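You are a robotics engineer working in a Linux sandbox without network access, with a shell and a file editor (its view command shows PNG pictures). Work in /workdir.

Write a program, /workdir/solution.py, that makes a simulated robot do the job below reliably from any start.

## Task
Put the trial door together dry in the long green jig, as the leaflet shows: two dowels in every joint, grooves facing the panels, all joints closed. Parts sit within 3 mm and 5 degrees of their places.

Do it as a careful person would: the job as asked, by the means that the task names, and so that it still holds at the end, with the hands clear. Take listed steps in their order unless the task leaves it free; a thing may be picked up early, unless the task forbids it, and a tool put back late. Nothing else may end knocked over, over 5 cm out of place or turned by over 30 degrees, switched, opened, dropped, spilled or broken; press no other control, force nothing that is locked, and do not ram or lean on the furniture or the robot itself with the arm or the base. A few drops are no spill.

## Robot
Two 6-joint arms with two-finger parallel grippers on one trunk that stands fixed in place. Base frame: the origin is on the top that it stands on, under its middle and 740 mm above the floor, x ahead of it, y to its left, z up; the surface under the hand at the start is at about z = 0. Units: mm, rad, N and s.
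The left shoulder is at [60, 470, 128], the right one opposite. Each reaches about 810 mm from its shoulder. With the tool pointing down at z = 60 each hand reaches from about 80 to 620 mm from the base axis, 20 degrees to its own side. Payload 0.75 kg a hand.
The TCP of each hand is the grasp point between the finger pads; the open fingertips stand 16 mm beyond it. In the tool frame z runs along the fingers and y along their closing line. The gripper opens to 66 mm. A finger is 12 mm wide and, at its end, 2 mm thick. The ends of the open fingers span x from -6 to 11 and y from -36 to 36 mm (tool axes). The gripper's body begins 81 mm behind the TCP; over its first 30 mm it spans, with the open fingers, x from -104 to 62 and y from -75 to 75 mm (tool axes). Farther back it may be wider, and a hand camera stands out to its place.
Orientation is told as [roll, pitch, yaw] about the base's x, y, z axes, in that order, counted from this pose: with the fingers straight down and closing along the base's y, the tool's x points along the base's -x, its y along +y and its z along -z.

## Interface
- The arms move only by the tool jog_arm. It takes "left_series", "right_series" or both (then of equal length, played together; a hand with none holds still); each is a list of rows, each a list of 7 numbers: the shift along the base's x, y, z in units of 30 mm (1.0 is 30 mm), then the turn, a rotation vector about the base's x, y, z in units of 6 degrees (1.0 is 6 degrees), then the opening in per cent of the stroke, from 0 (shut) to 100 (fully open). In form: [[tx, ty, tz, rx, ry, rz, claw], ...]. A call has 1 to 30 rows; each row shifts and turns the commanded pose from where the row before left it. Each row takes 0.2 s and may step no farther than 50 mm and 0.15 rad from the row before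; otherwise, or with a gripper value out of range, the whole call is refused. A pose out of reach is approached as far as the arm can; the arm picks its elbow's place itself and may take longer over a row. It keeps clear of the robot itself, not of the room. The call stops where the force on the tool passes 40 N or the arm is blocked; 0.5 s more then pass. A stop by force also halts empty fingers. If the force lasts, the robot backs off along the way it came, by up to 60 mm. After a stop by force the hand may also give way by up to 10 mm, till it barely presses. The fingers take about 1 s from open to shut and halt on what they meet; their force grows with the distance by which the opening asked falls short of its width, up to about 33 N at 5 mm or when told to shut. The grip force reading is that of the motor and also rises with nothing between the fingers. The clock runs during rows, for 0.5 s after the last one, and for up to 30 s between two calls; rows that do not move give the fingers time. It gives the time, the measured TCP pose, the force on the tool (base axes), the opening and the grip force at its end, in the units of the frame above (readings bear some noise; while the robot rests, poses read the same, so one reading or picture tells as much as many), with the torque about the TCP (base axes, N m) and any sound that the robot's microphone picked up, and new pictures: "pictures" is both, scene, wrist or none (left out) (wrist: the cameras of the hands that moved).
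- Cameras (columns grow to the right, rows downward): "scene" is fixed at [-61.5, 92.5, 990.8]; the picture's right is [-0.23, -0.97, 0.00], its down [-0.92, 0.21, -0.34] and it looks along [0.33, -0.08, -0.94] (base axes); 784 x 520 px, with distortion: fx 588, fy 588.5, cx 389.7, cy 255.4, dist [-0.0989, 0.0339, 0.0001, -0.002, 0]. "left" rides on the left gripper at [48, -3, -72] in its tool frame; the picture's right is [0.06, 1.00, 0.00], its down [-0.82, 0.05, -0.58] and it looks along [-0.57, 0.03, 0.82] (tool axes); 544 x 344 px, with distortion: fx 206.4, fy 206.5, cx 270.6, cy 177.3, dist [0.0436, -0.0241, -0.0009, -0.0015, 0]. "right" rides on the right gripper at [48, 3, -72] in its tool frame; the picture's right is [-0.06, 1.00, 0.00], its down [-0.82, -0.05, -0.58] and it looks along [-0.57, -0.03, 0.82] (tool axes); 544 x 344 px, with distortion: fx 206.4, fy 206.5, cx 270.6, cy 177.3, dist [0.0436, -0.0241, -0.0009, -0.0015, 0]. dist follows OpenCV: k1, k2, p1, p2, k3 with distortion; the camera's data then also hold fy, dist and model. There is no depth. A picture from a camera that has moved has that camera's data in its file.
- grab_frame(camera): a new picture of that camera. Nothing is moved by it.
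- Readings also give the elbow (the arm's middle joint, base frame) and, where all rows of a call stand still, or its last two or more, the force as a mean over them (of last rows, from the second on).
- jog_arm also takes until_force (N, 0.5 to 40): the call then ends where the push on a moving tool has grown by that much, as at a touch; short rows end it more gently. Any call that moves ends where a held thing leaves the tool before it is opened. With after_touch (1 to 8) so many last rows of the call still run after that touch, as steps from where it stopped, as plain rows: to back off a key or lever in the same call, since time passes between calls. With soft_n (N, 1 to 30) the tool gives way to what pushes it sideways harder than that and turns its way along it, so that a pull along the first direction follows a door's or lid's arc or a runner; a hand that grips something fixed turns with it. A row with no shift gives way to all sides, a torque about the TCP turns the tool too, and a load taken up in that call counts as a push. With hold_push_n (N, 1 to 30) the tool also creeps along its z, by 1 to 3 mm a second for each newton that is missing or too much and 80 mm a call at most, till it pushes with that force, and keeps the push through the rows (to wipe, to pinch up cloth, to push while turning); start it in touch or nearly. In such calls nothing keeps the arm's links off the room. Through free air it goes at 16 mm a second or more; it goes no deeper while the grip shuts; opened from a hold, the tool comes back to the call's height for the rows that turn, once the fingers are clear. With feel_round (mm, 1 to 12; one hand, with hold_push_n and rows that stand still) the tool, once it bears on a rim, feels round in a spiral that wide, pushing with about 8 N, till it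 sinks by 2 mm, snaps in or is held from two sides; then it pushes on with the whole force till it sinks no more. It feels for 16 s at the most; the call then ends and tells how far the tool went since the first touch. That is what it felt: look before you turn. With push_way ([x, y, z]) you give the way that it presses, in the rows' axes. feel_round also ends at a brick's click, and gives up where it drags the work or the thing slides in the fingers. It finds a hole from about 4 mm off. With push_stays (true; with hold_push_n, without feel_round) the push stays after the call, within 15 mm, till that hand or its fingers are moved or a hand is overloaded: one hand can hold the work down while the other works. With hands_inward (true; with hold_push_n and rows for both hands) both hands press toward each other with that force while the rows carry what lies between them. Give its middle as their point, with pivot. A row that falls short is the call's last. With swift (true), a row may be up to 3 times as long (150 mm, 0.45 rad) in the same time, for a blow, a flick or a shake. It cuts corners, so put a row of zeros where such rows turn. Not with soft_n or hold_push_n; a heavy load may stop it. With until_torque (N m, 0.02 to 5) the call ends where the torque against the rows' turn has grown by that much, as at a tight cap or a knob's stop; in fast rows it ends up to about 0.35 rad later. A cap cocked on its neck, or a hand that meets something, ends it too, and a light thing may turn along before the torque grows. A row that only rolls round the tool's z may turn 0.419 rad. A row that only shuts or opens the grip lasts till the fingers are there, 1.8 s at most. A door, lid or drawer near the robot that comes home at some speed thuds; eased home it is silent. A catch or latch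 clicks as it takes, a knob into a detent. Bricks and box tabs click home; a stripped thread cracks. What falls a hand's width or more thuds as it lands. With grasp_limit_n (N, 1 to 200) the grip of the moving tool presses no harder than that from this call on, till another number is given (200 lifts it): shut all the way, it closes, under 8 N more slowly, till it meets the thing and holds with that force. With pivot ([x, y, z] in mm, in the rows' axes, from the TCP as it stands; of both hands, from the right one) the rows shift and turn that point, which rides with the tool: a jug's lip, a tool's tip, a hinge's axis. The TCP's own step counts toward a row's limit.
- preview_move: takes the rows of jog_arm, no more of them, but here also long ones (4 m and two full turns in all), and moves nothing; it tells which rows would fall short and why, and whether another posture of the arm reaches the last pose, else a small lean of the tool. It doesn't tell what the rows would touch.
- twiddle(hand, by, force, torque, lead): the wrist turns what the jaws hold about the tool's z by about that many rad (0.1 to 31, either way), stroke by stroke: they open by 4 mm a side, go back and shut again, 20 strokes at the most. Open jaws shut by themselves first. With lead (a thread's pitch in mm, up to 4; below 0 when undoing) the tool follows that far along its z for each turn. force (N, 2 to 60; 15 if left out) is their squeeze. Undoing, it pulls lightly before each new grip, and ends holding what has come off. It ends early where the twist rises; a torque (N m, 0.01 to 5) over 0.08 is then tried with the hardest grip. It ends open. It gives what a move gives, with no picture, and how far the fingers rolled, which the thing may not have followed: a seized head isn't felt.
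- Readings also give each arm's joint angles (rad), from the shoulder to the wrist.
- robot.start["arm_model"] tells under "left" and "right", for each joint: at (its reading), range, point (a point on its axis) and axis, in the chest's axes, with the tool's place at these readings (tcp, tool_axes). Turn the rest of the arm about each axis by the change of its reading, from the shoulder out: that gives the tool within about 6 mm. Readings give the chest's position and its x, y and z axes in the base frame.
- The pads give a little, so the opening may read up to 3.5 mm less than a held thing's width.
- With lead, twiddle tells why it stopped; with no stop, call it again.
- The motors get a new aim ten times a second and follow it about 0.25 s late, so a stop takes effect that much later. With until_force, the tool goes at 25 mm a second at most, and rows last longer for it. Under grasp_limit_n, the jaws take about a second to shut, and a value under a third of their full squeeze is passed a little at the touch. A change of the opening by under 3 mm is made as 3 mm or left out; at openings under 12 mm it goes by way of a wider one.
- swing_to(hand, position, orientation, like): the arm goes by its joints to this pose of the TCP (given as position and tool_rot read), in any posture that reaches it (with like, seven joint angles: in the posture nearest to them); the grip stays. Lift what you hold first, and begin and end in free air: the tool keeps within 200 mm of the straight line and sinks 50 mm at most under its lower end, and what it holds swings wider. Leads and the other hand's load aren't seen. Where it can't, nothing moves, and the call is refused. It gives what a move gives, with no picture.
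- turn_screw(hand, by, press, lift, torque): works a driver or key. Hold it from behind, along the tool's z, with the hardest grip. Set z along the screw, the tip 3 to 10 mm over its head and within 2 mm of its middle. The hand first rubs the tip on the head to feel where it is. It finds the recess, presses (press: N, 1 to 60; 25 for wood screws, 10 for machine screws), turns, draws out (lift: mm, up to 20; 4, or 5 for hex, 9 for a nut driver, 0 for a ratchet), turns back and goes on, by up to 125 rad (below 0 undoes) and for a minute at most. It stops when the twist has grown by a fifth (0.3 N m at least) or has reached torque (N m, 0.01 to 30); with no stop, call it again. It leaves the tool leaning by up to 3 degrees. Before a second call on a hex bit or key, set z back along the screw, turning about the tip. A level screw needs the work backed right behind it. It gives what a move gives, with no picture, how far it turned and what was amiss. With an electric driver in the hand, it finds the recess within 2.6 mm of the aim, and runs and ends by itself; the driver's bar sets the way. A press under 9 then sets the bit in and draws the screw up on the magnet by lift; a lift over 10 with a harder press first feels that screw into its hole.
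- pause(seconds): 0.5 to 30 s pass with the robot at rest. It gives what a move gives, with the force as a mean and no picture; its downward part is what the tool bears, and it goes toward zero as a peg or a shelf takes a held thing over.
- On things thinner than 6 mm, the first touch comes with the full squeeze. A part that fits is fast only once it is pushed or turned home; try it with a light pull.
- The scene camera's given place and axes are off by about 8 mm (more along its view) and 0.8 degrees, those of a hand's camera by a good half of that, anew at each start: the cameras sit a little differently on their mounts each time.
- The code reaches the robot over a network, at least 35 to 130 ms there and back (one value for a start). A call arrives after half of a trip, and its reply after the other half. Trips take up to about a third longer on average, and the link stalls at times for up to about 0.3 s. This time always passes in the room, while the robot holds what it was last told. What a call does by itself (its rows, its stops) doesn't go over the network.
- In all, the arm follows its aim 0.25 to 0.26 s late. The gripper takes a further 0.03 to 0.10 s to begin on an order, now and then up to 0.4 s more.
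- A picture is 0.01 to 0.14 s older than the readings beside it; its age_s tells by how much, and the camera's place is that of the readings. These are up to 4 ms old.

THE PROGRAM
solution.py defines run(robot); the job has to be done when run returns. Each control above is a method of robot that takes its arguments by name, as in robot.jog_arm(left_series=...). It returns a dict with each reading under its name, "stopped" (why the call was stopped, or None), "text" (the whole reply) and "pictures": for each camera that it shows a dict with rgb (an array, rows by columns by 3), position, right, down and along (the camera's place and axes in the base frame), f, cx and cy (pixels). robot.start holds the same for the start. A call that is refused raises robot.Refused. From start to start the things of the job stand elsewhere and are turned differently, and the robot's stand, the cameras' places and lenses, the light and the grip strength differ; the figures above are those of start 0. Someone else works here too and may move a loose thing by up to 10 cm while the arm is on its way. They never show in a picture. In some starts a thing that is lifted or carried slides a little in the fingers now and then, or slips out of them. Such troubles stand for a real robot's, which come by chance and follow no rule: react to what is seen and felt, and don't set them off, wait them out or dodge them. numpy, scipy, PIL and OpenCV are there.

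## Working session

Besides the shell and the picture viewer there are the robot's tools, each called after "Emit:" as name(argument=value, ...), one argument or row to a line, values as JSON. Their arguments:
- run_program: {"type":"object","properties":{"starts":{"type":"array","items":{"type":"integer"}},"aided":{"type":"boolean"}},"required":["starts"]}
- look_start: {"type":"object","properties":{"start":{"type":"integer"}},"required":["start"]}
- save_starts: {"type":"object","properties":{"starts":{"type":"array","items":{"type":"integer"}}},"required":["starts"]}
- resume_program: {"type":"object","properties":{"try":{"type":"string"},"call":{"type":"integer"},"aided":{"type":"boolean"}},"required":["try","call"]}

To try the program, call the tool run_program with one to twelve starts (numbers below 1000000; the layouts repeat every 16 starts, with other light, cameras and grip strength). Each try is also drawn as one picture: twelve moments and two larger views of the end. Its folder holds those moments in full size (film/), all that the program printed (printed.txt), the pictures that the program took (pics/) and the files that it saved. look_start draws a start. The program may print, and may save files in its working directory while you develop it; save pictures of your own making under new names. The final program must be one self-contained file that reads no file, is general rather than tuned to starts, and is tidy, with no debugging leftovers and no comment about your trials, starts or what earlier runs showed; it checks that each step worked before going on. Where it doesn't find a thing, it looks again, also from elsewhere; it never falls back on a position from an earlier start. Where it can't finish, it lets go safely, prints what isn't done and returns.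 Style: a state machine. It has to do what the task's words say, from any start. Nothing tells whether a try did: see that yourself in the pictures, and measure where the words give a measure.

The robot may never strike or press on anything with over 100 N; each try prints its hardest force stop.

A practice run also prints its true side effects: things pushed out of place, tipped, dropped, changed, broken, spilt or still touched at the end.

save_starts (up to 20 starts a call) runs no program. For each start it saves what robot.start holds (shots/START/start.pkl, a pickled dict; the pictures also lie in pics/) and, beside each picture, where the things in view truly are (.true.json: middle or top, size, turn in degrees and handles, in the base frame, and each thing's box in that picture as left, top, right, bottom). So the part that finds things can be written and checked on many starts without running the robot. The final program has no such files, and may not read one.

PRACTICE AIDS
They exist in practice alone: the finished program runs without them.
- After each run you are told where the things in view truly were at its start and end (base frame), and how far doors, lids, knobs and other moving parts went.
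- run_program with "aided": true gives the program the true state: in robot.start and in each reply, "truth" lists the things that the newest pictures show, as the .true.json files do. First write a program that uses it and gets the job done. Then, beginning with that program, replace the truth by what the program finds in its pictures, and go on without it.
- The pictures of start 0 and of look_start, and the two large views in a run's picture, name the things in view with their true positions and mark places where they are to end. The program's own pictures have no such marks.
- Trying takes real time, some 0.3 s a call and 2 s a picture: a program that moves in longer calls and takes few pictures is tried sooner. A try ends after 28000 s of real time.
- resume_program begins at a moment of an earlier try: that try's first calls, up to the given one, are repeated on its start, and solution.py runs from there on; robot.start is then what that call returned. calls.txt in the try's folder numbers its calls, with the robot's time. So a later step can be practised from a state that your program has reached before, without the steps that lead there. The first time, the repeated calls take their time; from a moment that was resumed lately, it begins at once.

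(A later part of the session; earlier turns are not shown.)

```bash
cd /workdir && sed -n 420,890p src/f_job.py
```

```text
        for body, (ahead, behind) in zip(uprights, ends):
            body.shape = MUNTIN if max(ahead, behind) == ends.max(1).min() else STILE
            if behind < ahead:
                world.turn_about(body)
        rig.take(rig.reply)
        log('jig', fmt(world.place(self.jig)), [world.errors[h][0].value / DEG for h in SIDE])
        log('\n'.join('%s %s' % (b.shape.size, fmt(inv(world.place(self.jig)) @ world.place(b))) for b in world.bodies[1:]))
        self.rack.shape, self.pictures = RACK, []
        for y, *_ in FULL_RACK.pegs:
            world.add(DOWEL, pose((0, y, RACK_FLOOR)), RACKED_PLAY, self.rack)
        jig = Piece("jig", JIG, None, None, np.eye(4))
        jig.body = self.jig
        self.visits, self.todo = Counter(), leaflet(jig, world.place(self.jig)[1, 3])
        return "choose"

    def choose(self):
        """Picks the next piece, a part for it, and the way to grip that part."""
        world = self.world
        if not self.todo:
            return "retire"
        self.piece = piece = self.todo[0]
        self.part, self.hand = piece.body, piece.hand
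        if piece.body:
            return "revisit"
        spare = [b for b in world.bodies if b.shape is piece.shape and b.bearer in (None, self.rack)]
        if not spare:
            return "search"
        column = 1 if piece.shape is STILE else 3  # a stile is chosen by its groove's way, the rest by their side
        self.part = max(spare, key=lambda body: world.place(body)[1, column] * self.seat()[1, column])
        self.source = source = world.place(self.part)
        sources = [source] + [source @ HALF_TURN] * (piece.shape is not STILE)
        for hand in (piece.hand, OTHER[piece.hand]):
            source, piece.grip = self.choose_grip(hand, sources)
            if source is not None:
                if source is not sources[0]:
                    world.turn_about(self.part)
                self.source, self.hand, piece.hand = source, hand, hand
                return "reach"
        raise Trouble("there is no way to grip the part")

    def reach(self):
        """Brings the open hand over the part and looks at it from close by."""
        rig, world, hand, part, grip = self.rig, self.world, self.hand, self.part, self.piece.grip
        self.make_way(hand, [raised(world.place(part) @ grip, up) for up in (0, 60)] + [self.hover(APPROACH) @ grip])
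        rig.arms[hand].opening = part.shape.size[0] + 16
        rig.travel(hand, raised(world.place(part) @ grip, 45))
        play = {DOWEL: (0.01, 0.01, 0.01, 1e-4, 1e-4, 0), PANEL: (0.5, 0.3, 0.3, 0.001, 0.004, 0.004)}
        share = track(world, self.look([hand]), part, play.get(part.shape, (0.3, 0.3, 0.05, 3e-4, 0.001, 0.002)))
        log('  look part', round(share, 2)); save(self)
        if share < 0.55 and part.shape is not DOWEL:
            raise Trouble("the part is not where it was")
        return "grasp"

    def grasp(self):
        self.source = self.world.place(self.part)
        self.close_on(self.source)
        return "hoist"

    def hoist(self):
        """Lifts the part straight out of its holder, and clear of the leaflet."""
        rig, hand = self.rig, self.hand
        start, space = self.world.tool(hand), Space(rig, hand)
        for up in range(55, 200, 15):
            if space.gaps(raised(start, up))[:len(FIXTURES)].min() > 10 or space.room(raised(start, up + 15)) < -100:
                break
        rig.go(hand, raised(start, 36), step=6)
        self.hoisted[hand] = raised(start, up)
        rig.go(hand, self.hoisted[hand])
        self.look_at_load(2, alone=True)
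        log('  held', up, fd(difference(self.piece.grip @ self.part.place.value, np.eye(4))))
        return "carry"

    def carry(self):
        """Takes the part to the door, and the other hand to where it can watch."""
        poses = [self.tool_for(self.hover(APPROACH)), self.tool_for(self.seat()), *self.covering()[1:]]
        self.make_way(self.hand, poses)
        self.rig.travel(self.hand, poses[0])
        self.rig.relax(self.hand)
        sight = -140 * SIDE[self.hand] * Y if self.piece.shape is UPPER_RAIL else self.lip() / 2
        self.watch(OTHER[self.hand], apply(self.hover(0), sight), poses)
        self.look_at_load(2)
        if self.piece.shape is UPPER_RAIL:  # its place along the door shows well only from straight ahead
            self.watch(OTHER[self.hand], apply(self.hover(0), sight), poses, (90, 80))
            self.look_at_load()
        log('  held', fd(difference(self.piece.grip @ self.part.place.value, np.eye(4))))
        return "slide" if self.piece.sideways else "poise"

    def slide(self):
        """Slides the part's foot onto its neighbour, swaying till groove and panel meet."""
        self.settle(lambda: self.hover(5), self.lip(), (0.9, 1.5, 1.5))
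        self.shove(self.hover(-9), 0.25, 1.6 + self.visits["slide"])
        return "zip" if self.piece.shape is PANEL or self.aside() > 0.8 else "poise"

    def zip(self):
        """Works the part's foot on into the groove, and lets its top follow."""
        rig, hand, shape = self.rig, self.hand, self.piece.shape
        for attempt in range(3):
            foot, top = np.maximum(self.aside() - (5, 2), (-4.5, -1))
            self.shove(self.ajar(foot, SLIDE_HEIGHT[shape], (top - foot) / 150), 0.5, 0.8 + attempt + self.visits["zip"])
            if self.aside() < 0.8:
                break
        if self.aside() > ENGAGED:
            raise Trouble("the panel does not find the groove")
        if shape is PANEL:
            rig.sweep(hand, rig.line(hand, [self.tool_for(self.ajar(0, GROOVE_DEEP + 5, 0))], step=1.5), self.in_tool())
        return "poise"

    def shove(self, goal, step, sway):
        """Moves the part slowly to a pose while its foot sways through the door, and looks how far it has got."""
        path = self.rig.line(self.hand, [self.tool_for(goal)], step)
        self.rig.sweep(self.hand, path, self.in_tool(self.lip()), (min(sway, 5.5), 0), pace=0.5)
        log('  slid blind', fd(self.miss(self.seat(), self.lip())), self.rig.force(self.hand))
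        self.look_at_load(3)
        log('  slid', fd(self.miss(self.seat(), self.lip())), 'aside', round(self.aside(), 1), round(self.aside(150), 1))

    def poise(self):
        """Aims the part at its seat."""
        self.settle(self.poised, 0 * Z, LEEWAYS[self.piece.shape])
        return "lower"

    def lower(self):
        """Lowers the part onto the door, and bears on it and rocks it there to make it enter."""
        rig, hand, piece = self.rig, self.hand, self.piece
        rig.sweep(hand, rig.sink(hand, self.in_tool(), self.height() - piece.entry + 3), self.in_tool())
        log('  lower', fd(self.miss(self.seat())), rig.force(hand))
        self.misses.append(self.miss(self.mouth())[[0, 1, 5]] * (1, 1, piece.shape.size[1] / 2))
        for sway, force in (((), 6), ((1.2, 1.2, DEG * (piece.shape is UPPER_RAIL)), 4.5)):
            rig.sweep(hand, rig.sink(hand, self.in_tool(), 0.5), self.in_tool(), sway, force)
            log('  lower', sway, fd(self.miss(self.seat())), rig.force(hand))
            if self.height() < piece.entry - (0.7 if piece.shape is PANEL else 1.8):
                return "push"
        tight = piece.dowel_in(LOWER_RAIL) or (piece.shape in UPRIGHTS and self.visits["lower"] > 2)
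        if piece.shape is PANEL or (tight and self.height() < piece.entry - 0.7):
            return "push"
        raise Trouble("the part does not enter")

    def push(self):
        """Pushes the part on till it sits or its dowels bite, and sees that it has not just slid in the fingers."""
        rig, hand, shape = self.rig, self.hand, self.piece.shape
        if shape is DOWEL:
            rig.sweep(hand, rig.sink(hand, FINGERTIP, 0.5), FINGERTIP, (), 8)
            rig.relax(hand)
            return "release"
        hold = Hold(rig, hand, FINGERTIP, self.tool_for(self.ajar(-(shape is PANEL), 0, 0)))
        for _ in range(7 if shape is LOWER_RAIL else 3):
            before = self.height()
            rig.drive({hand: hold.stroke((0, 1.5), 6 if shape is PANEL else 8)})
            log('  pushed', fd(self.miss(self.seat())), hold.off(), rig.force(hand))
            if self.height() > before - 1 and norm(hold.off()[:2]) < 1.5:
                break
        rig.relax(hand)
        self.look_at_load(3)
        log('  seen', fd(self.miss(self.seat())))
        if not -3 < self.height() < self.piece.entry - 1.3 or min(self.aside(), self.aside(150)) > ENGAGED:
            raise Trouble("the part does not enter")
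        if shape in UPRIGHTS:
            goal = raised(self.seat(), self.height())
            self.nudge(lambda: goal, self.pinch(), (1, 1, 3, 0.05, 0.05, 0.05))
        return "release"

    def release(self):
        rig, hand, piece = self.rig, self.hand, self.piece
        self.lodge(self.height())
        rig.jaws(hand, piece.shape.size[0] + 14)
        way = Z + 0.6 * SIDE[hand] * Y * (piece.shape is not DOWEL)
        rig.go(hand, pose(way * (piece.shape.size[2] + 18 - self.pinch()[2])) @ self.world.tool(hand), step=10)
        return "press" if piece.shape is DOWEL else "check"

    def press(self):
        """Presses the part home: with the palms where the door would rock away, else with the fingertips."""
        if self.piece.shape is UPPER_RAIL:
            touches = self.straddle()
        else:
            self.attend()
            touches = [self.cover() if self.piece.dowel_in(*UPRIGHTS) else self.touch()]
        peek(self)
        try:
            self.bear_on(touches)
        finally:
            self.lift_off(touches)
        self.lodge(0)
        return "check"

    def lodge(self, height):
        """Takes the part to stand in the door at about this height over its seat."""
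        piece = self.piece
        spread = SEATED_PLAY[piece.shape] + np.array([0, 0, 2, 0.005, 0.003, 0]) * (piece.shape is not DOWEL)
        self.world.put(self.part, piece.support.body, raised(piece.seat, max(height, 0)), spread)
        piece.body = self.part

    def overhead(self, hand):
        """The steepest pose in which a hand has its fingertips just over the seated part."""
        return steepest(hand, apply(raised(self.seat(), self.height() + 4), self.piece.shape.size[2] * Z))

    def astride(self, hand, away=0.0):
        """The pose in which a hand's palm lies on an end of the top rail, or is so far away from that end."""
        side, axes = SIDE[hand], self.seat()[:3, :3]
        top = apply(self.world.place(self.part), (0, (RAIL_LONG / 2 + away) * side, RAIL_HIGH + away / 8))
        return pose(top, axes @ pointing(-90 * side, 3 + away / 3)) @ pose(-PALM)

    def covering(self):
        """For a dowel in an upright: a rib of the palm, and the hand's pose when it has pressed the dowel home with it."""
        piece, side = self.piece, SIDE[self.hand]
        if not piece.dowel_in(*UPRIGHTS):
            return ()
        upright = self.seat(piece.support)
        top = upright @ piece.seat @ pose(DOWEL_LONG * Z, pointing(-90 * side))
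        within_reach = inverse(self.hand, raised(top @ pose(-PALM_RIBS[0]), piece.entry))[2] > 42 * DEG
        rib = PALM_RIBS[0 if within_reach and (top - upright)[1, 3] * side > 0 else 1]
        rib = rib + X * (0, 0, 1.5, -1.5)[self.visits["press"] % 4]
        return rib, top @ pose(-rib)

    def attend(self):
        """Brings the hand that reaches it most steeply over the seated part, and has the other watch."""
        rig, shape = self.rig, self.piece.shape
        goals = {hand: self.overhead(hand) for hand in ([self.hand] if shape is DOWEL else SIDE)}
        self.hand = hand = min(goals, key=lambda hand: np.arccos(-goals[hand][2, 2]) + 10 * DEG * (hand != self.hand))
        if span(self.world.tool(hand), goals[hand]) > 45:
            poses = [raised(goals[hand], 20), raised(goals[hand], -25), *self.covering()[1:]]
            self.make_way(hand, poses)
            rig.arms[hand].opening = shape.size[0] + 20
            rig.travel(hand, poses[0])
            self.watch(OTHER[hand], apply(self.plumb(), shape.size[2] / 2 * Z), poses)
            self.look_at_door()

    def touch(self):
        """Sets the fingertips on the part; they stand apart on an upright, which would rock away."""
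        rig, world, hand, piece = self.rig, self.world, self.hand, self.piece
        dowel, spot, axes = piece.shape is DOWEL, piece.shape.size[2] * Z, self.overhead(hand)[:3, :3]
        top = apply(raised(self.seat(), self.height()) if dowel else world.place(self.part), spot)
        opening, edge = (0.0, 3.5) if dowel else (7.0, 5.0)
        tip = FINGERTIP + X * min(-30 * axes[2, 0], edge)
        rig.jaws(hand, opening)
        way = rig.effects(hand, tip)[:3, 1]
        rig.bring(hand, pose(top + 4 * way / way[2], axes) @ pose(-tip), tip, (0.6, 0.8 if dowel else 1.5, 1.5))
        rig.follow({hand: rig.sink(hand, tip, (apply(world.tool(hand), tip) - top)[2])})
        log('  touch', hand, round(tip[0], 1), rig.width(hand), apply(world.tool(hand), tip) - top)
        return Touch(rig, hand, tip, apply(self.seat(), spot)[2], self.miss(self.seat(), spot)[:2] * (not dowel))

    def cover(self):
        """Brings the palm over a dowel in an upright.  The fingers flank the upright, which keeps it plumb."""
        rig, hand, entry = self.rig, self.hand, self.piece.entry
        way_out = self.world.tool(hand)
        rig.jaws(hand, 56.0)
        rig.go(hand, raised(self.covering()[1], entry + 3), step=10)
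        self.look([hand])
        rib, home = self.covering()
        log('  over', hand, rib[0], apply(self.world.tool(hand) - home, rib), rig.force(hand))
        rig.bring(hand, raised(home, entry), rib, (1, 0.8, 2))
        rig.jaws(hand, THICK + 1)
        log('  touch', hand, rib[0], rig.width(hand), apply(self.world.tool(hand) - home, rib))
        return Hold(rig, hand, rib, home, way_out)

    def straddle(self):
        """Lays both palms on the top rail.  The fingers flank the stiles, which keeps the open joints from buckling."""
        rig, world = self.rig, self.world
        for hand in SIDE:
            rig.arms[hand].opening = 66.0
            rig.travel(hand, self.astride(hand, 85))
        self.look(SIDE, self.neighbours())
        rig.follow({hand: rig.line(hand, [raised(self.astride(hand, away), 7) for away in (30, 0)], 10) for hand in SIDE})
        for hand in SIDE:
            rig.jaws(hand, THICK + 1)
        peek(self)
        rig.follow({hand: rig.line(hand, [self.astride(hand)], 2) for hand in SIDE})
        log('  touch', 'both', *[(apply(world.tool(h) - self.astride(h), PALM), rig.force(h)) for h in SIDE])
        home = self.seat() @ inv(world.place(self.part))
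        return [Hold(rig, hand, PALM, home @ self.astride(hand), self.astride(hand, 85)) for hand in SIDE]

    def bear_on(self, touches):
        """Presses harder and harder, swaying so that no dowel jams, till the part sinks no more near its seat."""
        shape, force, hardest = self.piece.shape, 10, min(25 + 3 * self.visits["press"], 31)
        sway = (0.8, 1.1) if shape is DOWEL else (0, 1.6)
        enough, rounds, creep = (25, 30, 0.2) if shape is UPPER_RAIL else (16, 20, 0.4)
        heights = np.array([touch.off()[2] for touch in touches])
        for _ in range(rounds):
            before, eased = heights, 3 * np.clip(heights.max() - heights - 2.5, 0, 2)
            try:
                self.rig.drive({touch.hand: touch.stroke(sway, force - less) for touch, less in zip(touches, eased)})
            except Trouble:
                hardest = force - 3
            heights = np.array([touch.off()[2] for touch in touches])
            log('  press', force, np.round(sway, 2), *[(t.hand[0] + ' %s %s') % (t.off(), self.rig.force(t.hand).round()) for t in touches]); peek(self)
            if heights.min() < -3.5 or (heights - before).max() > 4:
                raise Trouble("the fingers have come off the part")
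            low, sunk = heights.max() < 3.2, (before - heights).max()
            if low and sunk < creep and force >= min(enough, hardest):
                return
            if force < enough if low else sunk < 4:
                force += 4 if force < 18 else 3
            force = min(force, hardest)
            if shape is UPPER_RAIL:
                sway = (0, 1.6 if low or sunk > 0.7 else min(sway[1] + 0.4, 3.6))
        raise Trouble("the part does not go home")

    def lift_off(self, touches):
        """Eases the press and takes the fingertips off the part without dragging or pulling it."""
        rig, height = self.rig, np.mean([touch.off()[2] for touch in touches])
        if -3.5 < height < self.height() + 4:
            rig.drive({touch.hand: touch.stroke((), 5) for touch in touches})
            self.lodge(height - 1)
        for touch in touches:
            rig.relax(touch.hand)
            log('  left at', touch.off(), rig.width(touch.hand))
            if touch.way_out is not None:
                rig.jaws(touch.hand, 66.0)
            elif rig.width(touch.hand) > rig.arms[touch.hand].opening + 1:
                rig.jaws(touch.hand, self.piece.shape.size[0] + 4)
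        rig.follow({touch.hand: rig.sink(touch.hand, touch.tip, -8) for touch in touches})
        for touch in touches:
            clear = raised(self.world.tool(touch.hand), 12 + max(self.height() - height, 0))
            rig.go(touch.hand, clear if touch.way_out is None else touch.way_out, step=8)

    def revisit(self):
        """Brings both hands back to a piece that is already in the door."""
        if self.piece.shape is not UPPER_RAIL:
            self.attend()
        return "check"

    def check(self):
        """Measures how the part sits, and ticks the piece off if it is home and plumb."""
        piece, shape = self.piece, self.piece.shape
        in_rail = piece.dowel_in(LOWER_RAIL)
        if shape is UPPER_RAIL:
            for hand in (self.hand, OTHER[self.hand]):
                self.watch(hand, apply(self.seat(), 140 * SIDE[hand] * Y), [])
        if not in_rail:
            self.look_at_door()
        off = self.miss(self.seat(), shape.size[2] * Z)
        log('  RESULT', piece.name, fd(off), round(self.part.share, 2), round(self.lean(), 1))
        if (self.part.share < 0.4 and shape is not DOWEL) or off[2] < -3.5:
            raise Trouble("the part is not seen in its place")
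        if off[2] + abs(off[3]) * shape.size[1] / 2 > (3 if shape is PANEL else 1.8):
            self.trouble = "the part is not home"
            if shape in (LOWER_RAIL, PANEL) or (in_rail and abs(off[2] - 10.3) < 1.3):
                raise Trouble(self.trouble)
            return "press"
        if shape in (*UPRIGHTS, UPPER_RAIL) and max(abs(off[:2])) > 1.5 + 0.5 * self.visits["press"]:
            self.trouble = "the part leans"
            return "press"
        self.done.append(self.todo.pop(0))
        self.visits, self.misses = Counter(), []
        rail = self.done[0]
        rail.seat[1, 3] = rail.body.place.value[1, 3]
        self.assume_seated()
        return "choose"

    # -- states that mend

    def lift(self):
        """Lifts the part just off the door, to be aimed anew.  A dowel that takes the rail along had entered."""
        rig, hand, support = self.rig, self.hand, self.piece.support.body
        rig.relax(hand)
        start, share = self.world.tool(hand), support.share
        rig.go(hand, raised(start, self.piece.entry + 6 - self.height()), step=3)
        self.look_at_load(3)
        if self.piece.dowel_in(LOWER_RAIL) and support.share < 0.6 * share:
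            rig.go(hand, start, step=2)
            return "push"
        return "back_off" if self.visits["lift"] % 8 == 0 else "poise"

    def back_off(self):
        """Takes the part off the door the way it came, unless a groove would drag a panel along."""
        if self.piece.sideways and self.aside() < ENGAGED:
            return "zip"
        self.draw_back()
        return "carry"

    def draw_back(self):
        tool, goal = self.world.tool(self.hand), self.tool_for(self.hover(APPROACH))
        self.rig.go(self.hand, raised(tool, goal[2, 3] - tool[2, 3]), goal, step=4)

    def straighten(self):
        """Rights a door that has tipped: a free hand reaches over its top, and shuts where that belongs."""
        rig, lean, hand = self.rig, self.lean(), OTHER[self.hand] if self.holding() else self.hand
        piece = max(self.standing(), key=lambda piece: (piece.shape is UPPER_RAIL, piece.seat[1, 3] * SIDE[hand]))
        _, long, high = piece.shape.size
        top = apply(self.seat(piece), (0, 0, high + self.height() * (piece is self.piece)))
        over = steepest(hand, top + (0.8 * lean, (long - WIDE) / 2 * SIDE[hand], 30))
        if self.holding():
            self.draw_back()
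        elif self.piece.body:
            self.lodge(self.height())
        self.assume_seated(lean / (RAIL_HIGH + UPRIGHT_LONG))
        rig.arms[hand].opening = 66.0
        for arm in (hand, OTHER[hand]):
            laden = arm == self.part.bearer and self.piece.shape is not DOWEL
            rig.travel(arm, self.hoisted[arm] if laden else HOME[arm])
        rig.travel(hand, over)
        rig.go(hand, raised(over, -48), pose((-0.8 * lean, 0, -48)) @ over, step=3)
        self.assume_seated()
        for opening in (piece.shape.size[0] + 2, 66.0):
            rig.jaws(hand, opening)
        rig.go(hand, raised(self.world.tool(hand), 45), step=10)
        return "carry" if self.holding() else "revisit"

    def regrip(self):
        """Takes hold again of a part that sits amiss."""
        self.grip_top()
        return "lift"

    def let_go(self):
        """Opens the hand and draws it back."""
        rig, world, hand, piece = self.rig, self.world, self.hand, self.piece
        if piece.body and self.holding():
            return "release"
        rig.jaws(hand, piece.shape.size[0] + 20)
        rig.go(hand, raised(world.tool(hand), 90 if piece.body and piece.shape is UPPER_RAIL else 45), step=10)
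        return "revisit" if piece.body else "search"

    def search(self):
        """Looks for the part anew, from more and more places; a dowel is found by its rack."""
        rig, world, shape, pictures, found = self.rig, self.world, self.piece.shape, [], []
        hole = (inv(world.place(self.rack)) @ self.source)[:3, 3]
        if self.part in world.bodies:
            world.bodies.remove(self.part)
        self.part = self.piece.body = None
        for outlooks in ((0, 1), (2, 6)):
            for hand in SIDE:
                for T in [self.outlooks(hand)[k] for k in outlooks] + [HOME[hand]]:
                    if Space(rig, hand, opening=66.0).room(T) > 20:
                        rig.arms[hand].opening = 66.0
                        rig.travel(hand, T)
                        pictures.append(rig.picture(hand))
            pictures.append(rig.picture("scene"))
            if shape is not DOWEL:
                found = find_standing(world, pictures, [shape])
            elif track(world, pictures, self.rack, (0.5, 0.2, 0.1, 1e-4, 1e-4, 0.002)) > 0.5:
                found = [world.add(DOWEL, pose(hole), RACKED_PLAY, self.rack)]
            rig.take(rig.reply)
            if found:
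                if shape is STILE and world.place(found[0])[:3, 1] @ self.source[:3, 1] < 0:
                    world.turn_about(found[0])
                return "choose"
        raise Trouble("the part cannot be found")

    # -- states that end

    def give_up(self):
        """Takes a part that is still in the hand back to where it came from."""
        rig, hand = self.rig, self.hand
        if self.holding() and not self.piece.body:
            goal = self.tool_for(self.source)
            rig.go(hand, raised(self.world.tool(hand), 20), step=5)
            self.make_way(hand, [goal, raised(goal, 60)])
            rig.travel(hand, raised(goal, 50))
            rig.bring(hand, raised(goal, 36), self.in_tool(), (0.6, 0.6, 2))
            rig.go(hand, raised(goal, 1), step=3)
        return "withdraw"

    def withdraw(self):
        if self.holding():
            self.world.put(self.part, None, self.world.place(self.part), UNSURE)
            self.rig.jaws(self.hand, self.part.shape.size[0] + 16)
            self.rig.go(self.hand, raised(self.world.tool(self.hand), 45), step=10)
        return "retire"

    def retire(self):
        for hand in SIDE:
            self.rig.travel(hand, HOME[hand])
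        return "report"

    def report(self):
        if self.done and not self.todo:
            print("The door is together.")
        else:
            print("Not done:", ", ".join(piece.name for piece in self.todo) or "the whole door", f"({self.trouble})")


def run(robot):
    Job(robot).run()
```

```bash
cd /workdir && cat src/d_find.py && cat runs/058_start27/printed.txt | tail -40; cat dev/lr; cat dev/rec.py; cat dev/mk.py
```

```text
# ---------------------------------------------------------------------------- finding things

CELL = 3.0
BENCH_GRID = np.stack(np.meshgrid(np.arange(30, 660, CELL), np.arange(-500, 500, CELL), 0, indexing="ij"), -1)[:, :, 0]
UNSURE = (4, 4, 3, 0.01, 0.015, 0.04)


def paint_map(world, picture, paint):
    """How much each pixel has the colour of a paint, judged against the colour of the bench."""
    spots = picture.pixels(apply(inv(world.camera(picture)[0]), BENCH_GRID[:150:5, ::5]))
    shown = picture.shows(spots)
    if shown.sum() < 20:
        return None
    colour = (picture.tones[1] - np.median(sample(picture.tones[1], spots)[shown], 0))[..., 1:]
    wanted = (tone(COLOURS[paint]) - tone(COLOURS[BENCH]))[1:]
    strength = np.clip(colour @ wanted / (wanted @ wanted) * 2.5 - 0.4, 0, 1)
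    return np.float32(strength * np.clip((unit(colour) @ unit(wanted) - 0.86) / 0.08, 0, 1))


def footprints(world, pictures, shape, heights, count):
    """The likeliest places on the bench for a block of a shape's paint and footprint that fills these heights."""
    size, (total, views) = shape.footprint, np.zeros((2,) + BENCH_GRID.shape[:2], np.float32)
    for picture in pictures:
        view, painted = inv(world.camera(picture)[0]), paint_map(world, picture, shape.paint)
        if painted is None:
            continue
        known = picture.cover(0 * painted, [apply(view @ world.place(b), b.shape.corners) for b in world.bodies])
        for height in heights:
            spots = picture.pixels(apply(view, BENCH_GRID + height * Z))
            shown = picture.shows(spots) * (1 - sample(known, spots))
            total += shown * np.log(0.1 + sample(painted, spots))
            views += shown
    filled = np.exp((total + 0.3 * np.log(0.3)) / (views + 0.3))
    reach = int((norm(size) / 2 + 18) / CELL)
    around = np.moveaxis(np.mgrid[-reach:reach + 1, -reach:reach + 1], 0, -1) * CELL
    best, angles = np.zeros((2,) + filled.shape)
    for angle in np.arange(0, np.pi, 2 * CELL / max(size)):
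        outside = (np.abs(around @ rot(Z * angle)[:2, :2]) - np.divide(size, 2)).max(-1)
        inner, ring = np.clip(0.5 - outside / CELL, 0, 1), (outside > 3) & (outside < 15)
        score = cv2.filter2D(filled, -1, np.float32(inner / inner.sum() - 1.2 * ring / ring.sum()))
        angles[score > best] = angle
        best = np.maximum(best, score)
    places = []
    while len(places) < count and best.max() > 0.02:
        cell = np.unravel_index(best.argmax(), best.shape)
        places.append(pose(BENCH_GRID[cell], rot(Z * angles[cell])))
        best[(np.abs(apply(inv(places[-1]), BENCH_GRID)[..., :2]) < np.divide(size, 2) + 15).all(-1)] = 0
    return places


def find_standing(world, pictures, shapes, count=1, spread=UNSURE):
    """Adds up to so many things of like shapes to the world, those that the pictures bear out best."""
    _, long, high = shapes[0].size
    foot, veiled, leeway = (0, 0, 30) if shapes[0] in (JIG, RACK) else (HOLDER_FLOOR, min(HOLDER_TOP, 0.53 * high), 9)

    def fit(shape, place, doubt):
        body = world.add(shape, place, doubt)
        body.veiled = veiled
        sizes = [len(world.outline(picture, body)[0]) * world.random.uniform(0.3, 1) for picture in pictures]
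        agreement(world, [pictures[k] for k in np.argsort(sizes)[::-1]], body)
        return body

    heights = np.linspace(max(veiled, 0.4 * high), foot + high - 3, 3)
    guesses = footprints(world, pictures, shapes[0], heights, count + 5)
    before, fits, found = world.state(), [], []
    for guess, shape, twist in product(guesses, shapes, (0, 8, -8)):
        body = fit(shape, guess @ pose(foot * Z, rot(Z * twist / long)), spread)
        place = world.place(body)
        if abs(place[2, 3] - foot) < leeway and place[2, 2] > np.cos(4 * DEG):
            fits.append((agreement(world, pictures, body, need=np.inf), shape, place))
        world.restore(before)
    for score, shape, place in sorted(fits, key=lambda fit: -fit[0]):
        vacant = all(b.shape.distance(apply(inv(world.place(b)) @ place, high / 2 * Z)) > 8 for b in world.bodies)
        if vacant and score > 0.45: log('   fit', shape.size, fmt(place), int(score * 100))
        if vacant and score > (0.62 if long == RAIL_LONG else 0.5) and len(found) < count:
            found.append(fit(shape, place, np.multiply(spread, 0.25)))
    return found


def agreement(world, pictures, body, need=0.5, floor=20):
    """The share of a body's outline that the pictures show, marked down if little of it is in view."""
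    shares, counts = np.array([world.observe(picture, body, need) for picture in pictures]).T
    return shares @ counts / (counts.sum() + floor)


def calibrate(world, pictures, bodies):
    """Fits fixed things to the pictures of one camera, in several orders because a first fit may mislead."""
    def fit(first):
        for picture, body in product(pictures[first:] + pictures[:first], bodies):
            world.observe(picture, body)
        return np.mean([agreement(world, pictures, body, need=np.inf) for body in bodies])

    return world.best_of(fit, range(5))


def track(world, pictures, body, spread, about=(0, 0, 0), steady=False):
    """Fits a body that has likely moved by a spread about a point of it; unless it is steady, maybe much farther."""
    def fit(scale):
        world.loosen(body, np.multiply(spread, abs(scale)), about)
        share = agreement(world, pictures[::np.sign(scale)], body, floor=1)
        return share - caution * np.log(abs(scale)), share

    caution = 0.15 if body.shape is DOWEL else 0.03  # any two edges side by side look like a dowel
    return wider(body, caution, world.best_of(fit, (1,) if steady else (1, 5, -5, 25, -25)))[1]


def shade(world, pictures, body, points, beside):
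    """How bright points of a body are against those to either side of them, in the view where they are darkest."""
    ratios = [1.0]
    for picture, slip in product(pictures, (-0.3, 0, 0.3)):
        camera = world.camera(picture)[0]
        seen = apply(world.view(picture, body)[0], np.array(points) + np.outer(slip + np.array([0, 1, -1]), beside)[:, None])
        spots = picture.pixels(seen)
        clear = world.cast(camera[:3, 3], seen[0] @ camera[:3, :3].T)[0] > 1 - 8 / seen[0, :, 2]
        clear &= picture.shows(spots).all(0) & (norm(spots[1] - spots[2], axis=1) > 4)
        if clear.sum() >= 2:
            light = sample(picture.sharp, spots)[:, clear].mean((1, 2)) + 5
            ratios.append(light[0] / light[1:].min())
    return min(ratios)

#!/bin/bash
# lr run from to [width]: log lines between two calls
grep -v 'CHECKPOINT $' /workdir/runs/$1/log.txt | sed 's/np.float64//g; s/CHECKPOINT/##/; s/  */ /g' | awk -v a=$2 -v b=$3 -F'[][]' '/^\[[0-9]+\]/{n=$2} n>=a && n<=b' | cut -c1-${4:-170}


import pickle, time, traceback, io, base64, zlib
np.set_printoptions(precision=2,suppress=True,linewidth=200)
_LOG=open('log.txt','w')
_REC=[]
_BASE=[0]
_T0=[0]; CAP=4800
def ncall(): return _BASE[0]+len(_REC)-1
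def log(*a): print('[%d]'%ncall(),*a,file=_LOG,flush=True)
def fmt(T): return '%s %s'%(np.round(T[:3,3],1),np.round(Rotation.from_matrix(T[:3,:3]).as_euler('xyz',degrees=True),2))
def fd(d): return np.round(np.r_[d[:3],d[3:]/DEG],2)
def extra(t): return [l for l in t.split('\n') if not l.startswith(('left_','right_','chest','time_s')) and 'joints allow' not in l]
class Recorder:
    def __init__(s,robot): s._r=robot; s.start=robot.start; s.Refused=robot.Refused; _REC.append(('start',{},robot.start))
    def __getattr__(s,n):
        def f(**k):
            if len(_REC)<3: _T0[0]=time.time()
            if time.time()-_T0[0]>CAP: raise SystemError('real time is up')
            r=getattr(s._r,n)(**k); _REC.append((n,k,r))
            if r.get('stopped'): log('STOP',r['stopped'][:150])
            return r
        return f
class _P(pickle.Pickler):
    def persistent_id(s,o):
        if isinstance(o,Recorder): return 'ROBOT'
        if isinstance(o,Shape) or (isinstance(o,type) and o.__module__==Shape.__module__):
            return next(k for k,v in globals().items() if v is o)
def dumps(o):
    b=io.BytesIO(); _P(b).dump(o); return zlib.compress(b.getvalue(),1)
_CK={}
def save(o,name=''):
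    _CK[ncall()]=dumps(o); log('CHECKPOINT',name)
def resume(robot):
    class U(pickle.Unpickler):
        def persistent_load(s,k): return robot if k=='ROBOT' else globals()[k]
    _BASE[0]=RESUME[0]
    j=U(io.BytesIO(zlib.decompress(base64.b64decode(RESUME[1])))).load(); j.__dict__.setdefault('hoisted',dict(HOME)); j.watched={}
    for p in j.todo+j.done: p.__dict__.setdefault('sideways',0)
    return j
def _pack():
    out=[]
    for n,k,r in _REC:
        r=dict(r); r['pictures']={c:dict(p,rgb=cv2.imencode('.png',np.ascontiguousarray(p['rgb']))[1]) for c,p in (r.get('pictures') or {}).items()}
        out.append((n,k,r))
    for name,o in (('rec',out),('ck',(_BASE[0],_CK))):
        b=pickle.dumps(o)
        for i in range(0,len(b),30000000): open('%s.%02d'%(name,i//30000000),'wb').write(b[i:i+30000000])
def recorded(main):
    def run(robot):
        t0=time.time()
        try: main(Recorder(robot))
        except Exception: log(traceback.format_exc()); print(traceback.format_exc()[-300:])
        log('real',time.time()-t0); _pack()
    return run
PEEK=False
def peek(job):
    if PEEK and job.piece.support.shape is not LOWER_RAIL or job.piece.shape is UPPER_RAIL:
        for h in (OTHER[job.hand],job.hand): job.rig.robot.grab_frame(camera=h)
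        save(job)
def note(label,value):
    log(label,value); return value
def wider(body,caution,r):
    if r[0]<r[1]-1e-6: log('    wider',body.shape.size[1],round(np.exp((r[1]-r[0])/caution)),round(r[1],2))
    return r
Body.share=1.0
"""mk.py script [try call]: builds solution.py from src, the recorder and a dev script."""
import sys,glob,pickle,base64
s=''.join(open(f).read() for f in sorted(glob.glob('/workdir/src/[a-z]_*.py')))
if len(sys.argv)>1:
    s+=open('/workdir/dev/rec.py').read()+open(sys.argv[1]).read()
if len(sys.argv)>2:
    ck=pickle.loads(b''.join(open(f,'rb').read() for f in sorted(glob.glob(f'/workdir/runs/{sys.argv[2]}/ck.*'))))[1]; n=int(sys.argv[3])
    s+='\nRESUME=(%d,%r)\n'%(n,base64.b64encode(ck[n]))
open('/workdir/solution.py','w').write(s); compile(s,'solution','exec')
```

```bash
cd /workdir && dev/lr 058_start27 1000 2000 | tail -60; cat src/c_vision.py
```

```text
[1014] look [0.85 0. ]
[1014] look part 0.99
[1016] width 11.1 32.8
[1019] look [0.32 0. ]
[1019] wider 346.0 5 0.94
[1019] look load 0.94
[1019] tops [array([0., 0., 0.]), array([0., 0., 0.]), array([0., 0., 0.])]
[1019] held 130 [ 0.06 -0.87 3.79 -0.64 -0.62 -0.08]
[1022] watch left 180 22 72 12
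[1025] wider 118.0 25 0.84
[1025] look [0.7 0.57 0.54 0. 0. 0. 0. 0. 0. 0.77 0.98 0.97 0.84 0.86 0.66 0.83 0.83 0.7 0. 0.4 ]
[1025] look load 0.81
[1025] tops [array([ 0.56, 0.02, -0.12]), array([ 0.47, 0.21, -0.04]), array([0.9 , 0.02, 0.01])]
[1026] nudge [-0.97 -0.93 0. -0.44 0.36 -0.29]
[1028] look [0.68 0.59 0. 0. 0. 0. 0. 0. 0. 0.74 0.62 0.94 0.47 0.85 0.67 0.9 0. 0. 0. 0. ]
[1028] look load 0.85
[1028] tops [array([ 0.56, -0.11, -0.11]), array([ 0.23, 0.35, -0.05]), array([0.91, 0.04, 0. ])]
[1031] VIEW 180 45 48 34 32
[1034] VIEW 180 57 48 34 32
[1037] VIEW 180 64 48 34 32
[1040] VIEW 150 57 48 34 32
[1043] VIEW 150 70 48 34 32
[1046] VIEW 180 57 36 34 32
[1049] VIEW 180 70 36 21 32
[1052] VIEW 180 70 48 34 32
[1055] VIEW 180 80 48 34 32
[1058] VIEW 180 90 48 34 32
[1058] real 56.49592590332031
# ------------------------------------------------------------------------------------ vision

ALL_ROUND = unit(np.mgrid[-1:2, -1:2, -1:2].reshape(3, -1).T)


def tone(rgb):
    """Brightness and two colour contrasts, as logarithms: light and colour cast only shift them."""
    mix = np.float32([[0.2, 1.5, 0], [0.2, -1.5, 1.5], [0.2, 0, -1.5]])
    return np.log(np.asarray(rgb, np.float32) + 12) @ mix


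def sample(image, spots):
    """The image's values at a two-dimensional array of pixel places."""
    return cv2.remap(image, spots.astype(np.float32), None, cv2.INTER_LINEAR, borderMode=cv2.BORDER_REPLICATE)


def rise(change, steps):
    """The part of changes in tone that goes the expected way; where none is expected, any way counts."""
    return np.where(steps.any(-1), (change * steps).sum(-1), norm(change, axis=-1))


class Picture:
    """A camera's picture, with the arms' postures and openings at that time."""

    def __init__(self, camera, data, reply):
        self.rgb, self.hand = np.ascontiguousarray(data["rgb"]), camera if camera in SIDE else None
        self.q = {hand: read_posture(reply, hand) for hand in SIDE}
        self.opening = {hand: reply[hand + "_grip_width"] for hand in SIDE}
        self.focal = np.array([data["f"], data.get("fy", data["f"])])
        self.centre = np.array([data["cx"], data["cy"]])
        self.dist = np.array(data.get("dist", np.zeros(5)), float)
        axes = np.array([data["right"], data["down"], data["along"]]).T
        self.told = pose(data["position"], Rotation.from_matrix(axes).as_matrix())
        self.sharp = cv2.GaussianBlur(self.rgb.astype(np.float32), (0, 0), 0.6)
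        self.tones = {blur: tone(cv2.GaussianBlur(self.sharp, (0, 0), blur)) for blur in (1, 2)}
        self.free = None

    def cover(self, image, hulls):
        """Fills in the outlines of convex sets of points that are given in the camera's axes."""
        for hull in hulls:
            points = hull[hull[:, 2] > 10]
            if len(points):
                cv2.fillConvexPoly(image, cv2.convexHull(np.int32(np.round(self.pixels(points)))), 1)
        return image

    def shows(self, spots):
        u, v = np.moveaxis(np.round(spots).astype(int), -1, 0)
        return self.free[np.clip(v, 0, self.free.shape[0] - 1), np.clip(u, 0, self.free.shape[1] - 1)]

    def pixels(self, points):
        """Where points that are given in the camera's axes appear."""
        x, y = np.moveaxis(points[..., :2] / np.maximum(points[..., 2:], 1e-3), -1, 0)
        k1, k2, p1, p2, k3 = self.dist
        r2 = np.minimum(x * x + y * y, 2.9)
        scale = 1 + r2 * (k1 + r2 * (k2 + r2 * k3)) + 2 * np.clip(p1 * y + p2 * x, -0.05, 0.05)
        return np.stack([x * scale + p2 * r2, y * scale + p1 * r2], -1) * self.focal + self.centre

    def rays(self, spots):
        matrix = np.diag([*self.focal, 1.0])
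        matrix[:2, 2] = self.centre
        flat = cv2.undistortPointsIter(spots.reshape(-1, 1, 2), matrix, self.dist, None, None, (3, 25, 1e-3))
        return np.c_[flat[:, 0], np.ones(len(flat))]

    def contrast(self, spots, normals, steps, blur):
        """How well edges at these places (one row for each guess) show the expected steps in tone."""
        reach = normals * (blur + 0.5)
        change = sample(self.tones[blur], spots + reach) - sample(self.tones[blur], spots - reach)
        return np.where(self.shows(spots), np.tanh(rise(change, steps) / 0.25), 0.15).mean(-1)

    def find_edges(self, spots, normals, steps, reach):
        """For each spot: how far along its normal the expected edge lies, and whether there is one."""
        offsets = np.arange(-np.ceil(reach) - 1.5, np.ceil(reach) + 1.6, 0.5)
        line = spots[:, None] + normals[:, None] * offsets[:, None]
        along = normals[:, None, ::-1] * (1, -1)
        profile = sum(sample(self.sharp, line + along * k) for k in (-0.8, 0, 0.8)) / 3
        tones = tone(profile)
        step = rise(tones[:, 5:-1] - tones[:, 1:-5], steps[:, None])
        slope = norm(profile[:, 3:-1] - profile[:, 1:-3], axis=2)
        before, here, after = slope[:, :-2], slope[:, 1:-1], slope[:, 2:]
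        peak = (here >= before) & (here > after) & (here > 5) & (step > 0.04)
        score = peak * np.minimum(step, 0.25) * np.exp(-0.5 * (offsets[3:-3] / reach) ** 2)
        best = np.arange(len(spots)), score.argmax(1)
        fine = (before - after)[best] / np.minimum((before - 2 * here + after)[best], -1e-6)
        return offsets[3:-3][best[1]] + 0.25 * np.clip(fine, -1, 1), score[best] > 0


class Unknown:
    """Six numbers of the filter's state: a pose, corrected in its own axes, or six joint errors."""

    def __init__(self, value, first):
        self.value, self.rows = value, slice(first, first + 6)

    def corrected(self, change):
        d = change[self.rows]
        return self.value + d if self.value.ndim == 1 else self.value @ pose(d[:3], rot(d[3:]))


class Body:
    """A thing of the job.  Its place is given in the axes of its bearer: a hand, a body or None for the bench."""

    def __init__(self, shape, place, bearer):
        self.shape, self.place, self.bearer = shape, place, bearer
        self.veiled = 0.0  # a holder may hide it up to this height
        self.share = 1.0  # of its outline, as it was last found in the door


class World:
    """What is known of the things, of the arms' errors and of the cameras' mounts."""

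    OFFSET = np.array([1.2, 1.2, 1.2, 3, 3, 3]) * DEG
    DRIFT = np.array([0.06, 0.06, 0.06, 0.1, 0.1, 0.1]) * DEG
    JITTER = np.array([0.035, 0.035, 0.04, 0.06, 0.06, 0.06]) * DEG

    def __init__(self, scene, mounts, postures):
        self.unknowns, self.cov, self.bodies = [], np.zeros((0, 0)), []
        self.random = np.random.default_rng(0)
        self.q = dict(postures)
        self.scene = self.unknown(scene, np.zeros(6))
        self.mount = {h: self.unknown(mounts[h], [4, 4, 6] + [0.3 * DEG] * 3) for h in SIDE}
        self.errors = {h: [self.unknown(np.zeros(6), spread) for spread in (self.OFFSET, self.DRIFT, self.JITTER)]
                       for h in SIDE}

    def unknown(self, value, spread):
        self.unknowns.append(Unknown(value, len(self.cov)))
        self.cov = np.pad(self.cov, (0, 6))
        self.cov[-6:, -6:] = np.diag(np.square(spread))
        return self.unknowns[-1]

    def add(self, shape, place, spread, bearer=None):
        self.bodies.append(Body(shape, self.unknown(place, spread), bearer))
        return self.bodies[-1]

    def state(self):
        return {u: u.value for u in self.unknowns}, self.cov.copy(), dict(self.q), list(self.bodies)

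    def restore(self, state):
        values, cov, q, bodies = state
        self.unknowns, self.cov, self.q, self.bodies = list(values), cov.copy(), dict(q), list(bodies)
        for unknown, value in values.items():
            unknown.value = value

    def best_of(self, fit, options):
        """Tries a fit with each option, keeps the outcome of the one that scores best and tells that score."""
        before, outcomes = self.state(), []
        for option in options:
            outcomes.append((fit(option), self.state()))
            self.restore(before)
        score, state = max(outcomes, key=lambda outcome: outcome[0])
        self.restore(state)
        return score

    def fade(self, unknown, keep, added):
        self.cov[unknown.rows] *= np.reshape(keep, (-1, 1))
        self.cov[:, unknown.rows] *= keep
        self.cov[unknown.rows, unknown.rows] += added

    def moved(self, hand, q):
        """Takes a new posture of an arm; its small errors change with the way it has gone."""
        if np.array_equal(q, self.q[hand]):
            return
        _, drift, jitter = self.errors[hand]
        change = np.abs(q - self.q[hand])
        for error, spread, keep in ((drift, self.DRIFT, np.exp(-norm(change) / 0.5 - change / 0.05)),
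                                    (jitter, self.JITTER, np.exp(-change / 0.001))):
            error.value = error.value * keep
            self.fade(error, keep, np.diag(spread**2 * (1 - keep**2)))
        self.q[hand] = q

    def loosen(self, body, spread, about=(0, 0, 0), keep=1.0):
        """Allows that a body has shifted and turned, in its own axes, about a point of it."""
        A = adjoint(pose(about))
        self.fade(body.place, keep, A @ np.diag(np.square(spread)) @ A.T)

    def put(self, body, bearer, place, spread, about=(0, 0, 0)):
        """Hands a body over to a new bearer, in whose axes the place is given."""
        body.bearer, body.place.value, body.veiled = bearer, place, 0.0
        self.loosen(body, spread, about, keep=0.0)

    def turn_about(self, body):
        """Gives a body the axes of its twin that is turned half round."""
        body.place.value = body.place.value @ HALF_TURN
        self.fade(body.place, np.array([-1.0, -1, 1, -1, -1, 1]), 0.0)

    def joint_error(self, hand):
        return sum(error.value for error in self.errors[hand])

    def tool(self, hand):
        return forward(hand, self.q[hand] + self.joint_error(hand))[0]

    def place(self, body):
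        """The pose of a body or of any other bearer in the base frame."""
        if isinstance(body, Body):
            return self.place(body.bearer) @ body.place.value
        return self.tool(body) if body else np.eye(4)

    def chain(self, bearer, unknown):
        """A pose in the base frame, and its twist for a change of each number of the state."""
        T, A = np.eye(4), np.zeros((6, len(self.cov)))
        if isinstance(bearer, Body):
            T, A = self.chain(bearer.bearer, bearer.place)
        elif bearer:
            T, axes = forward(bearer, self.q[bearer] + self.joint_error(bearer))
            for error in self.errors[bearer]:
                A[:, error.rows] = axes
        T = T @ unknown.value
        A[:, unknown.rows] = adjoint(T)
        return T, A

    def camera(self, picture):
        for hand in SIDE:
            self.moved(hand, picture.q[hand])
        return self.chain(picture.hand, self.mount.get(picture.hand, self.scene))

    def mask(self, picture):
        """Marks the pixels that the robot does not cover."""
        robot, view = np.zeros(picture.rgb.shape[:2], np.uint8), inv(self.camera(picture)[0])
        for hand, opening in picture.opening.items():
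            if hand != picture.hand:
                balls = arm_balls(hand, self.q[hand] + self.joint_error(hand), opening)[:, None]
                picture.cover(robot, apply(view, balls[..., :3]) + balls[..., 3:] * ALL_ROUND)
                continue
            for sign in (1, -1):
                line = picture.pixels(apply(inv(self.mount[hand].value), finger_outline(sign, opening)))
                base, low = line[0] - (0, 6), line[-1] + 3 * (line[-1] - line[-2])
                outline = [base + (sign * 600, 0), base, *line, low, low + (sign * 600, 0)]
                cv2.fillPoly(robot, [np.int32(np.round(outline))], 1)
        robot[[0, -1]] = robot[:, [0, -1]] = 1
        picture.free = cv2.dilate(robot, cv2.getStructuringElement(cv2.MORPH_ELLIPSE, (7, 7))) == 0
        return picture

    def view(self, picture, body):
        """A body's pose in the camera's axes, and its twist in its own axes for each number of the state."""
        (camera, by_camera), (place, by_place) = self.camera(picture), self.chain(body.bearer, body.place)
        return inv(camera) @ place, adjoint(inv(place)) @ (by_place - by_camera)

    def cast(self, eye, rays):
        """Depth, paint and unsigned normal of what the rays hit."""
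        depth = np.where(rays[:, 2] < -1e-3, (eye[2] + 5) / np.maximum(-rays[:, 2], 1e-3), 1e6)
        x, y, _ = (eye + rays * depth[:, None]).T
        paint = np.where((x > 0) & (x < 490) & (np.abs(y) < 480), BENCH, BACKDROP)
        normal = np.tile(Z, (len(rays), 1))
        for body in self.bodies:
            T = self.place(body)
            far, colour, face = body.shape.cast(apply(inv(T), eye), rays @ T[:3, :3])
            hit = far < depth
            depth[hit], paint[hit] = far[hit], colour[hit]
            normal[hit] = 0.3 if body.shape is DOWEL else np.abs(T[:3, face[hit]].T)
        return depth, paint, normal

    def outline(self, picture, body):
        """The points on a body's edges that should show well, with their normals and steps in tone.

        The step is zero where it cannot be foreseen: at a dowel, before the backdrop, between two upright faces.
        """
        camera, view = self.camera(picture)[0], self.view(picture, body)[0]
        points, ways = body.shape.edges(inv(view)[:3, 3])
        seen = apply(view, points)
        spots = picture.pixels(seen)
        along = picture.pixels(apply(view, points + 0.2 * ways)) - spots
        normals = unit(along)[:, ::-1] * (1, -1)
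        rows = np.flatnonzero((seen[:, 2] > 20) & (norm(seen[:, :2], axis=1) < 1.5 * seen[:, 2])
                              & picture.shows(spots))
        rows = rows[self.cast(camera[:3, 3], seen[rows] @ camera[:3, :3].T)[0] > 1 - 0.3 / seen[rows, 2]]
        cells = np.c_[np.round(spots[rows] / (1.5 if body.shape is DOWEL else 2.5)), np.round(ways[rows])]
        rows = rows[np.unique(cells, axis=0, return_index=True)[1]]
        if not len(rows):
            return points[rows], normals[rows], np.zeros((0, 3))
        beside = spots[rows] + normals[rows] * np.array([-2.2, -0.3, 0.3, 2.2])[:, None, None]
        _, paint, facing = self.cast(camera[:3, 3], picture.rays(beside) @ camera[:3, :3].T)
        looks = np.c_[tone(COLOURS[paint] * (0.55 + 0.45 * facing[:, 2:])), 0.15 * facing[:, :2]]
        paint, changes = paint.reshape(4, -1), np.diff(looks.reshape(4, -1, 5), axis=0)
        before, size, after = norm(changes, axis=2)
        good = (size > 0.12) & (np.maximum(before, after) < 0.6 * size) & (paint != VAGUE).all(0)
        good &= apply(camera, seen[rows])[:, 2] > body.veiled + 3
        steps = changes[1, :, :3]
        foreseen = (norm(steps, axis=1) > 0.12) & ~np.isin(paint[1:3], (BACKDROP, BEECH)).any(0)
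        foreseen &= (paint[1:3] != SAGE).all(0) | (paint[1:3] == BENCH).any(0)
        return points[rows[good]], normals[rows[good]], (unit(steps) * foreseen[:, None])[good]

    @staticmethod
    def flow(picture, view, points):
        """Where a body's points appear, and how that changes with a twist of the body."""
        spots = picture.pixels(apply(view, points))
        moved = np.stack([points + 0.01 * e for e in np.eye(3)] + [points + np.cross(1e-4 * e, points)
                                                                   for e in np.eye(3)])
        change = (picture.pixels(apply(view, moved)) - spots) / np.repeat([0.01, 1e-4], 3)[:, None, None]
        return spots, np.moveaxis(change, 0, -1)

    def search(self, picture, spots, flow, normals, steps, cov):
        """The twist, among those that the filter allows, that lays the outline best on the picture."""
        rows = self.random.permutation(len(spots))[:400]
        spots, flow, normals, steps = spots[rows], flow[rows], normals[rows], steps[rows]
        root = np.linalg.cholesky(cov + 1e-14 * np.eye(6))
        flow = np.float32(flow @ root).reshape(-1, 6).T
        guesses = self.random.normal(size=(2500, 6)) * self.random.uniform(0.2, 1.5, (2500, 1))
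        for blur in (2, 2, 2, 1, 1, 1):
            moved = np.float32(spots) + (np.float32(guesses) @ flow).reshape(len(guesses), -1, 2)
            score = picture.contrast(moved, np.float32(normals), steps, blur) - 0.004 * (guesses**2).sum(1)
            best = guesses[np.argsort(-score)[:20]]
            scatter = self.random.normal(size=(300, 20)) @ (best - best.mean(0)) / 8
            guesses = np.vstack([best, best[self.random.integers(0, 6, 300)] + scatter])
        return root @ best[0]

    def refine(self, picture, view, outline, cov, shift, reach):
        """Improves a twist by the edges within reach.  Also tells what they teach, and the share of them that fit."""
        points, normals, steps = outline
        spots, flow = self.flow(picture, view @ pose(shift[:3], rot(shift[3:])), points)
        offset, found = picture.find_edges(spots, normals, steps, reach)
        J = np.einsum("ni,nik->nk", normals, flow)
        target = offset + J @ shift
        for _ in range(6):
            weight = found / (1 + ((target - J @ shift) / (0.3 * reach)) ** 2) / 0.8**2
            information = J.T @ (J * weight[:, None])
            shift = np.linalg.solve(information + inv(cov), J.T @ (weight * target))
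        return shift, information, np.mean(found & (np.abs(target - J @ shift) < 0.8))

    def narrow(self, gain, cov, information):
        self.cov -= gain @ np.linalg.solve(np.eye(6) + information @ cov, information) @ gain.T
        self.cov = (self.cov + self.cov.T) / 2

    def observe(self, picture, body, need=0.5):
        """Fits a body to a picture.  Tells the share of its outline that was found, and the outline's size.

        The filter takes the fit only if that share is as large as needed.
        """
        view, A = self.view(picture, body)
        start = [Unknown(u.value, u.rows.start) for u in self.unknowns]
        gain, shift = self.cov @ A.T, np.zeros(6)
        cov = A @ gain
        points, normals, steps = self.outline(picture, body)
        if len(points) < 8:
            return 0.0, 0
        slack = adjoint(pose(points.mean(0))) * np.repeat([0.1, 0.001], 3)
        cov += slack @ slack.T
        spots, flow = self.flow(picture, view, points)
        doubt = np.sqrt(np.percentile(np.einsum("nik,kl,nil->n", flow, cov, flow), 80))

        def settle(twist):
            change = gain @ np.linalg.solve(cov, twist)
            for unknown, was in zip(self.unknowns, start):
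                unknown.value = was.corrected(change)

        if doubt > 1.3:
            shift = self.search(picture, spots, flow, normals, steps, cov)
        for reach in (3, 2, 1.5):
            if doubt > 1.3 and reach != 2:
                settle(shift)
                points, normals, steps = self.outline(picture, body)
                if len(points) < 8:
                    settle(0 * shift)
                    return 0.0, 0
            shift, information, share = self.refine(picture, view, (points, normals, steps), cov, shift, reach)
        settle(shift * (share >= need))
        if share >= need:
            self.narrow(gain, cov, information)
        return share, len(points)

    def see_fingers(self, picture):
        """Finds how a camera sits on its hand from the outline of the open fingers."""
        mount, points, ways = self.mount[picture.hand], [], []
        for sign in (1, -1):
            back, ridge, front, rear, low = finger_outline(sign, picture.opening[picture.hand])
            for a, b in (((back + ridge) / 2, ridge), (front, rear), (rear, (rear + low) / 2)):
                points += [a + k * (b - a) for k in np.linspace(0.15, 0.85, 12)]
                ways += [sign * unit(b - a)] * 12
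        points, view, A = np.array(points), inv(mount.value), -adjoint(mount.value)
        gain = self.cov[:, mount.rows] @ A.T
        cov = A @ gain[mount.rows] + np.diag(np.repeat([0.1, 0.002], 3) ** 2)
        spots, flow = self.flow(picture, view, points)
        normals = unit(picture.pixels(apply(view, points + ways)) - spots)[:, ::-1] * (-1, 1)
        steps = np.tile(np.float32([1, 0, 0]), (len(points), 1))
        picture.free = np.ones(picture.rgb.shape[:2], bool)
        shift = self.search(picture, spots, flow, normals, steps, cov)
        for reach in (3, 2, 1.5):
            shift, information, share = self.refine(picture, view, (points, normals, steps), cov, shift, reach)
        if share >= 0.6:
            change = gain @ np.linalg.solve(cov, shift)
            for unknown in self.unknowns:
                unknown.value = unknown.corrected(change)
            self.narrow(gain, cov, information)
```

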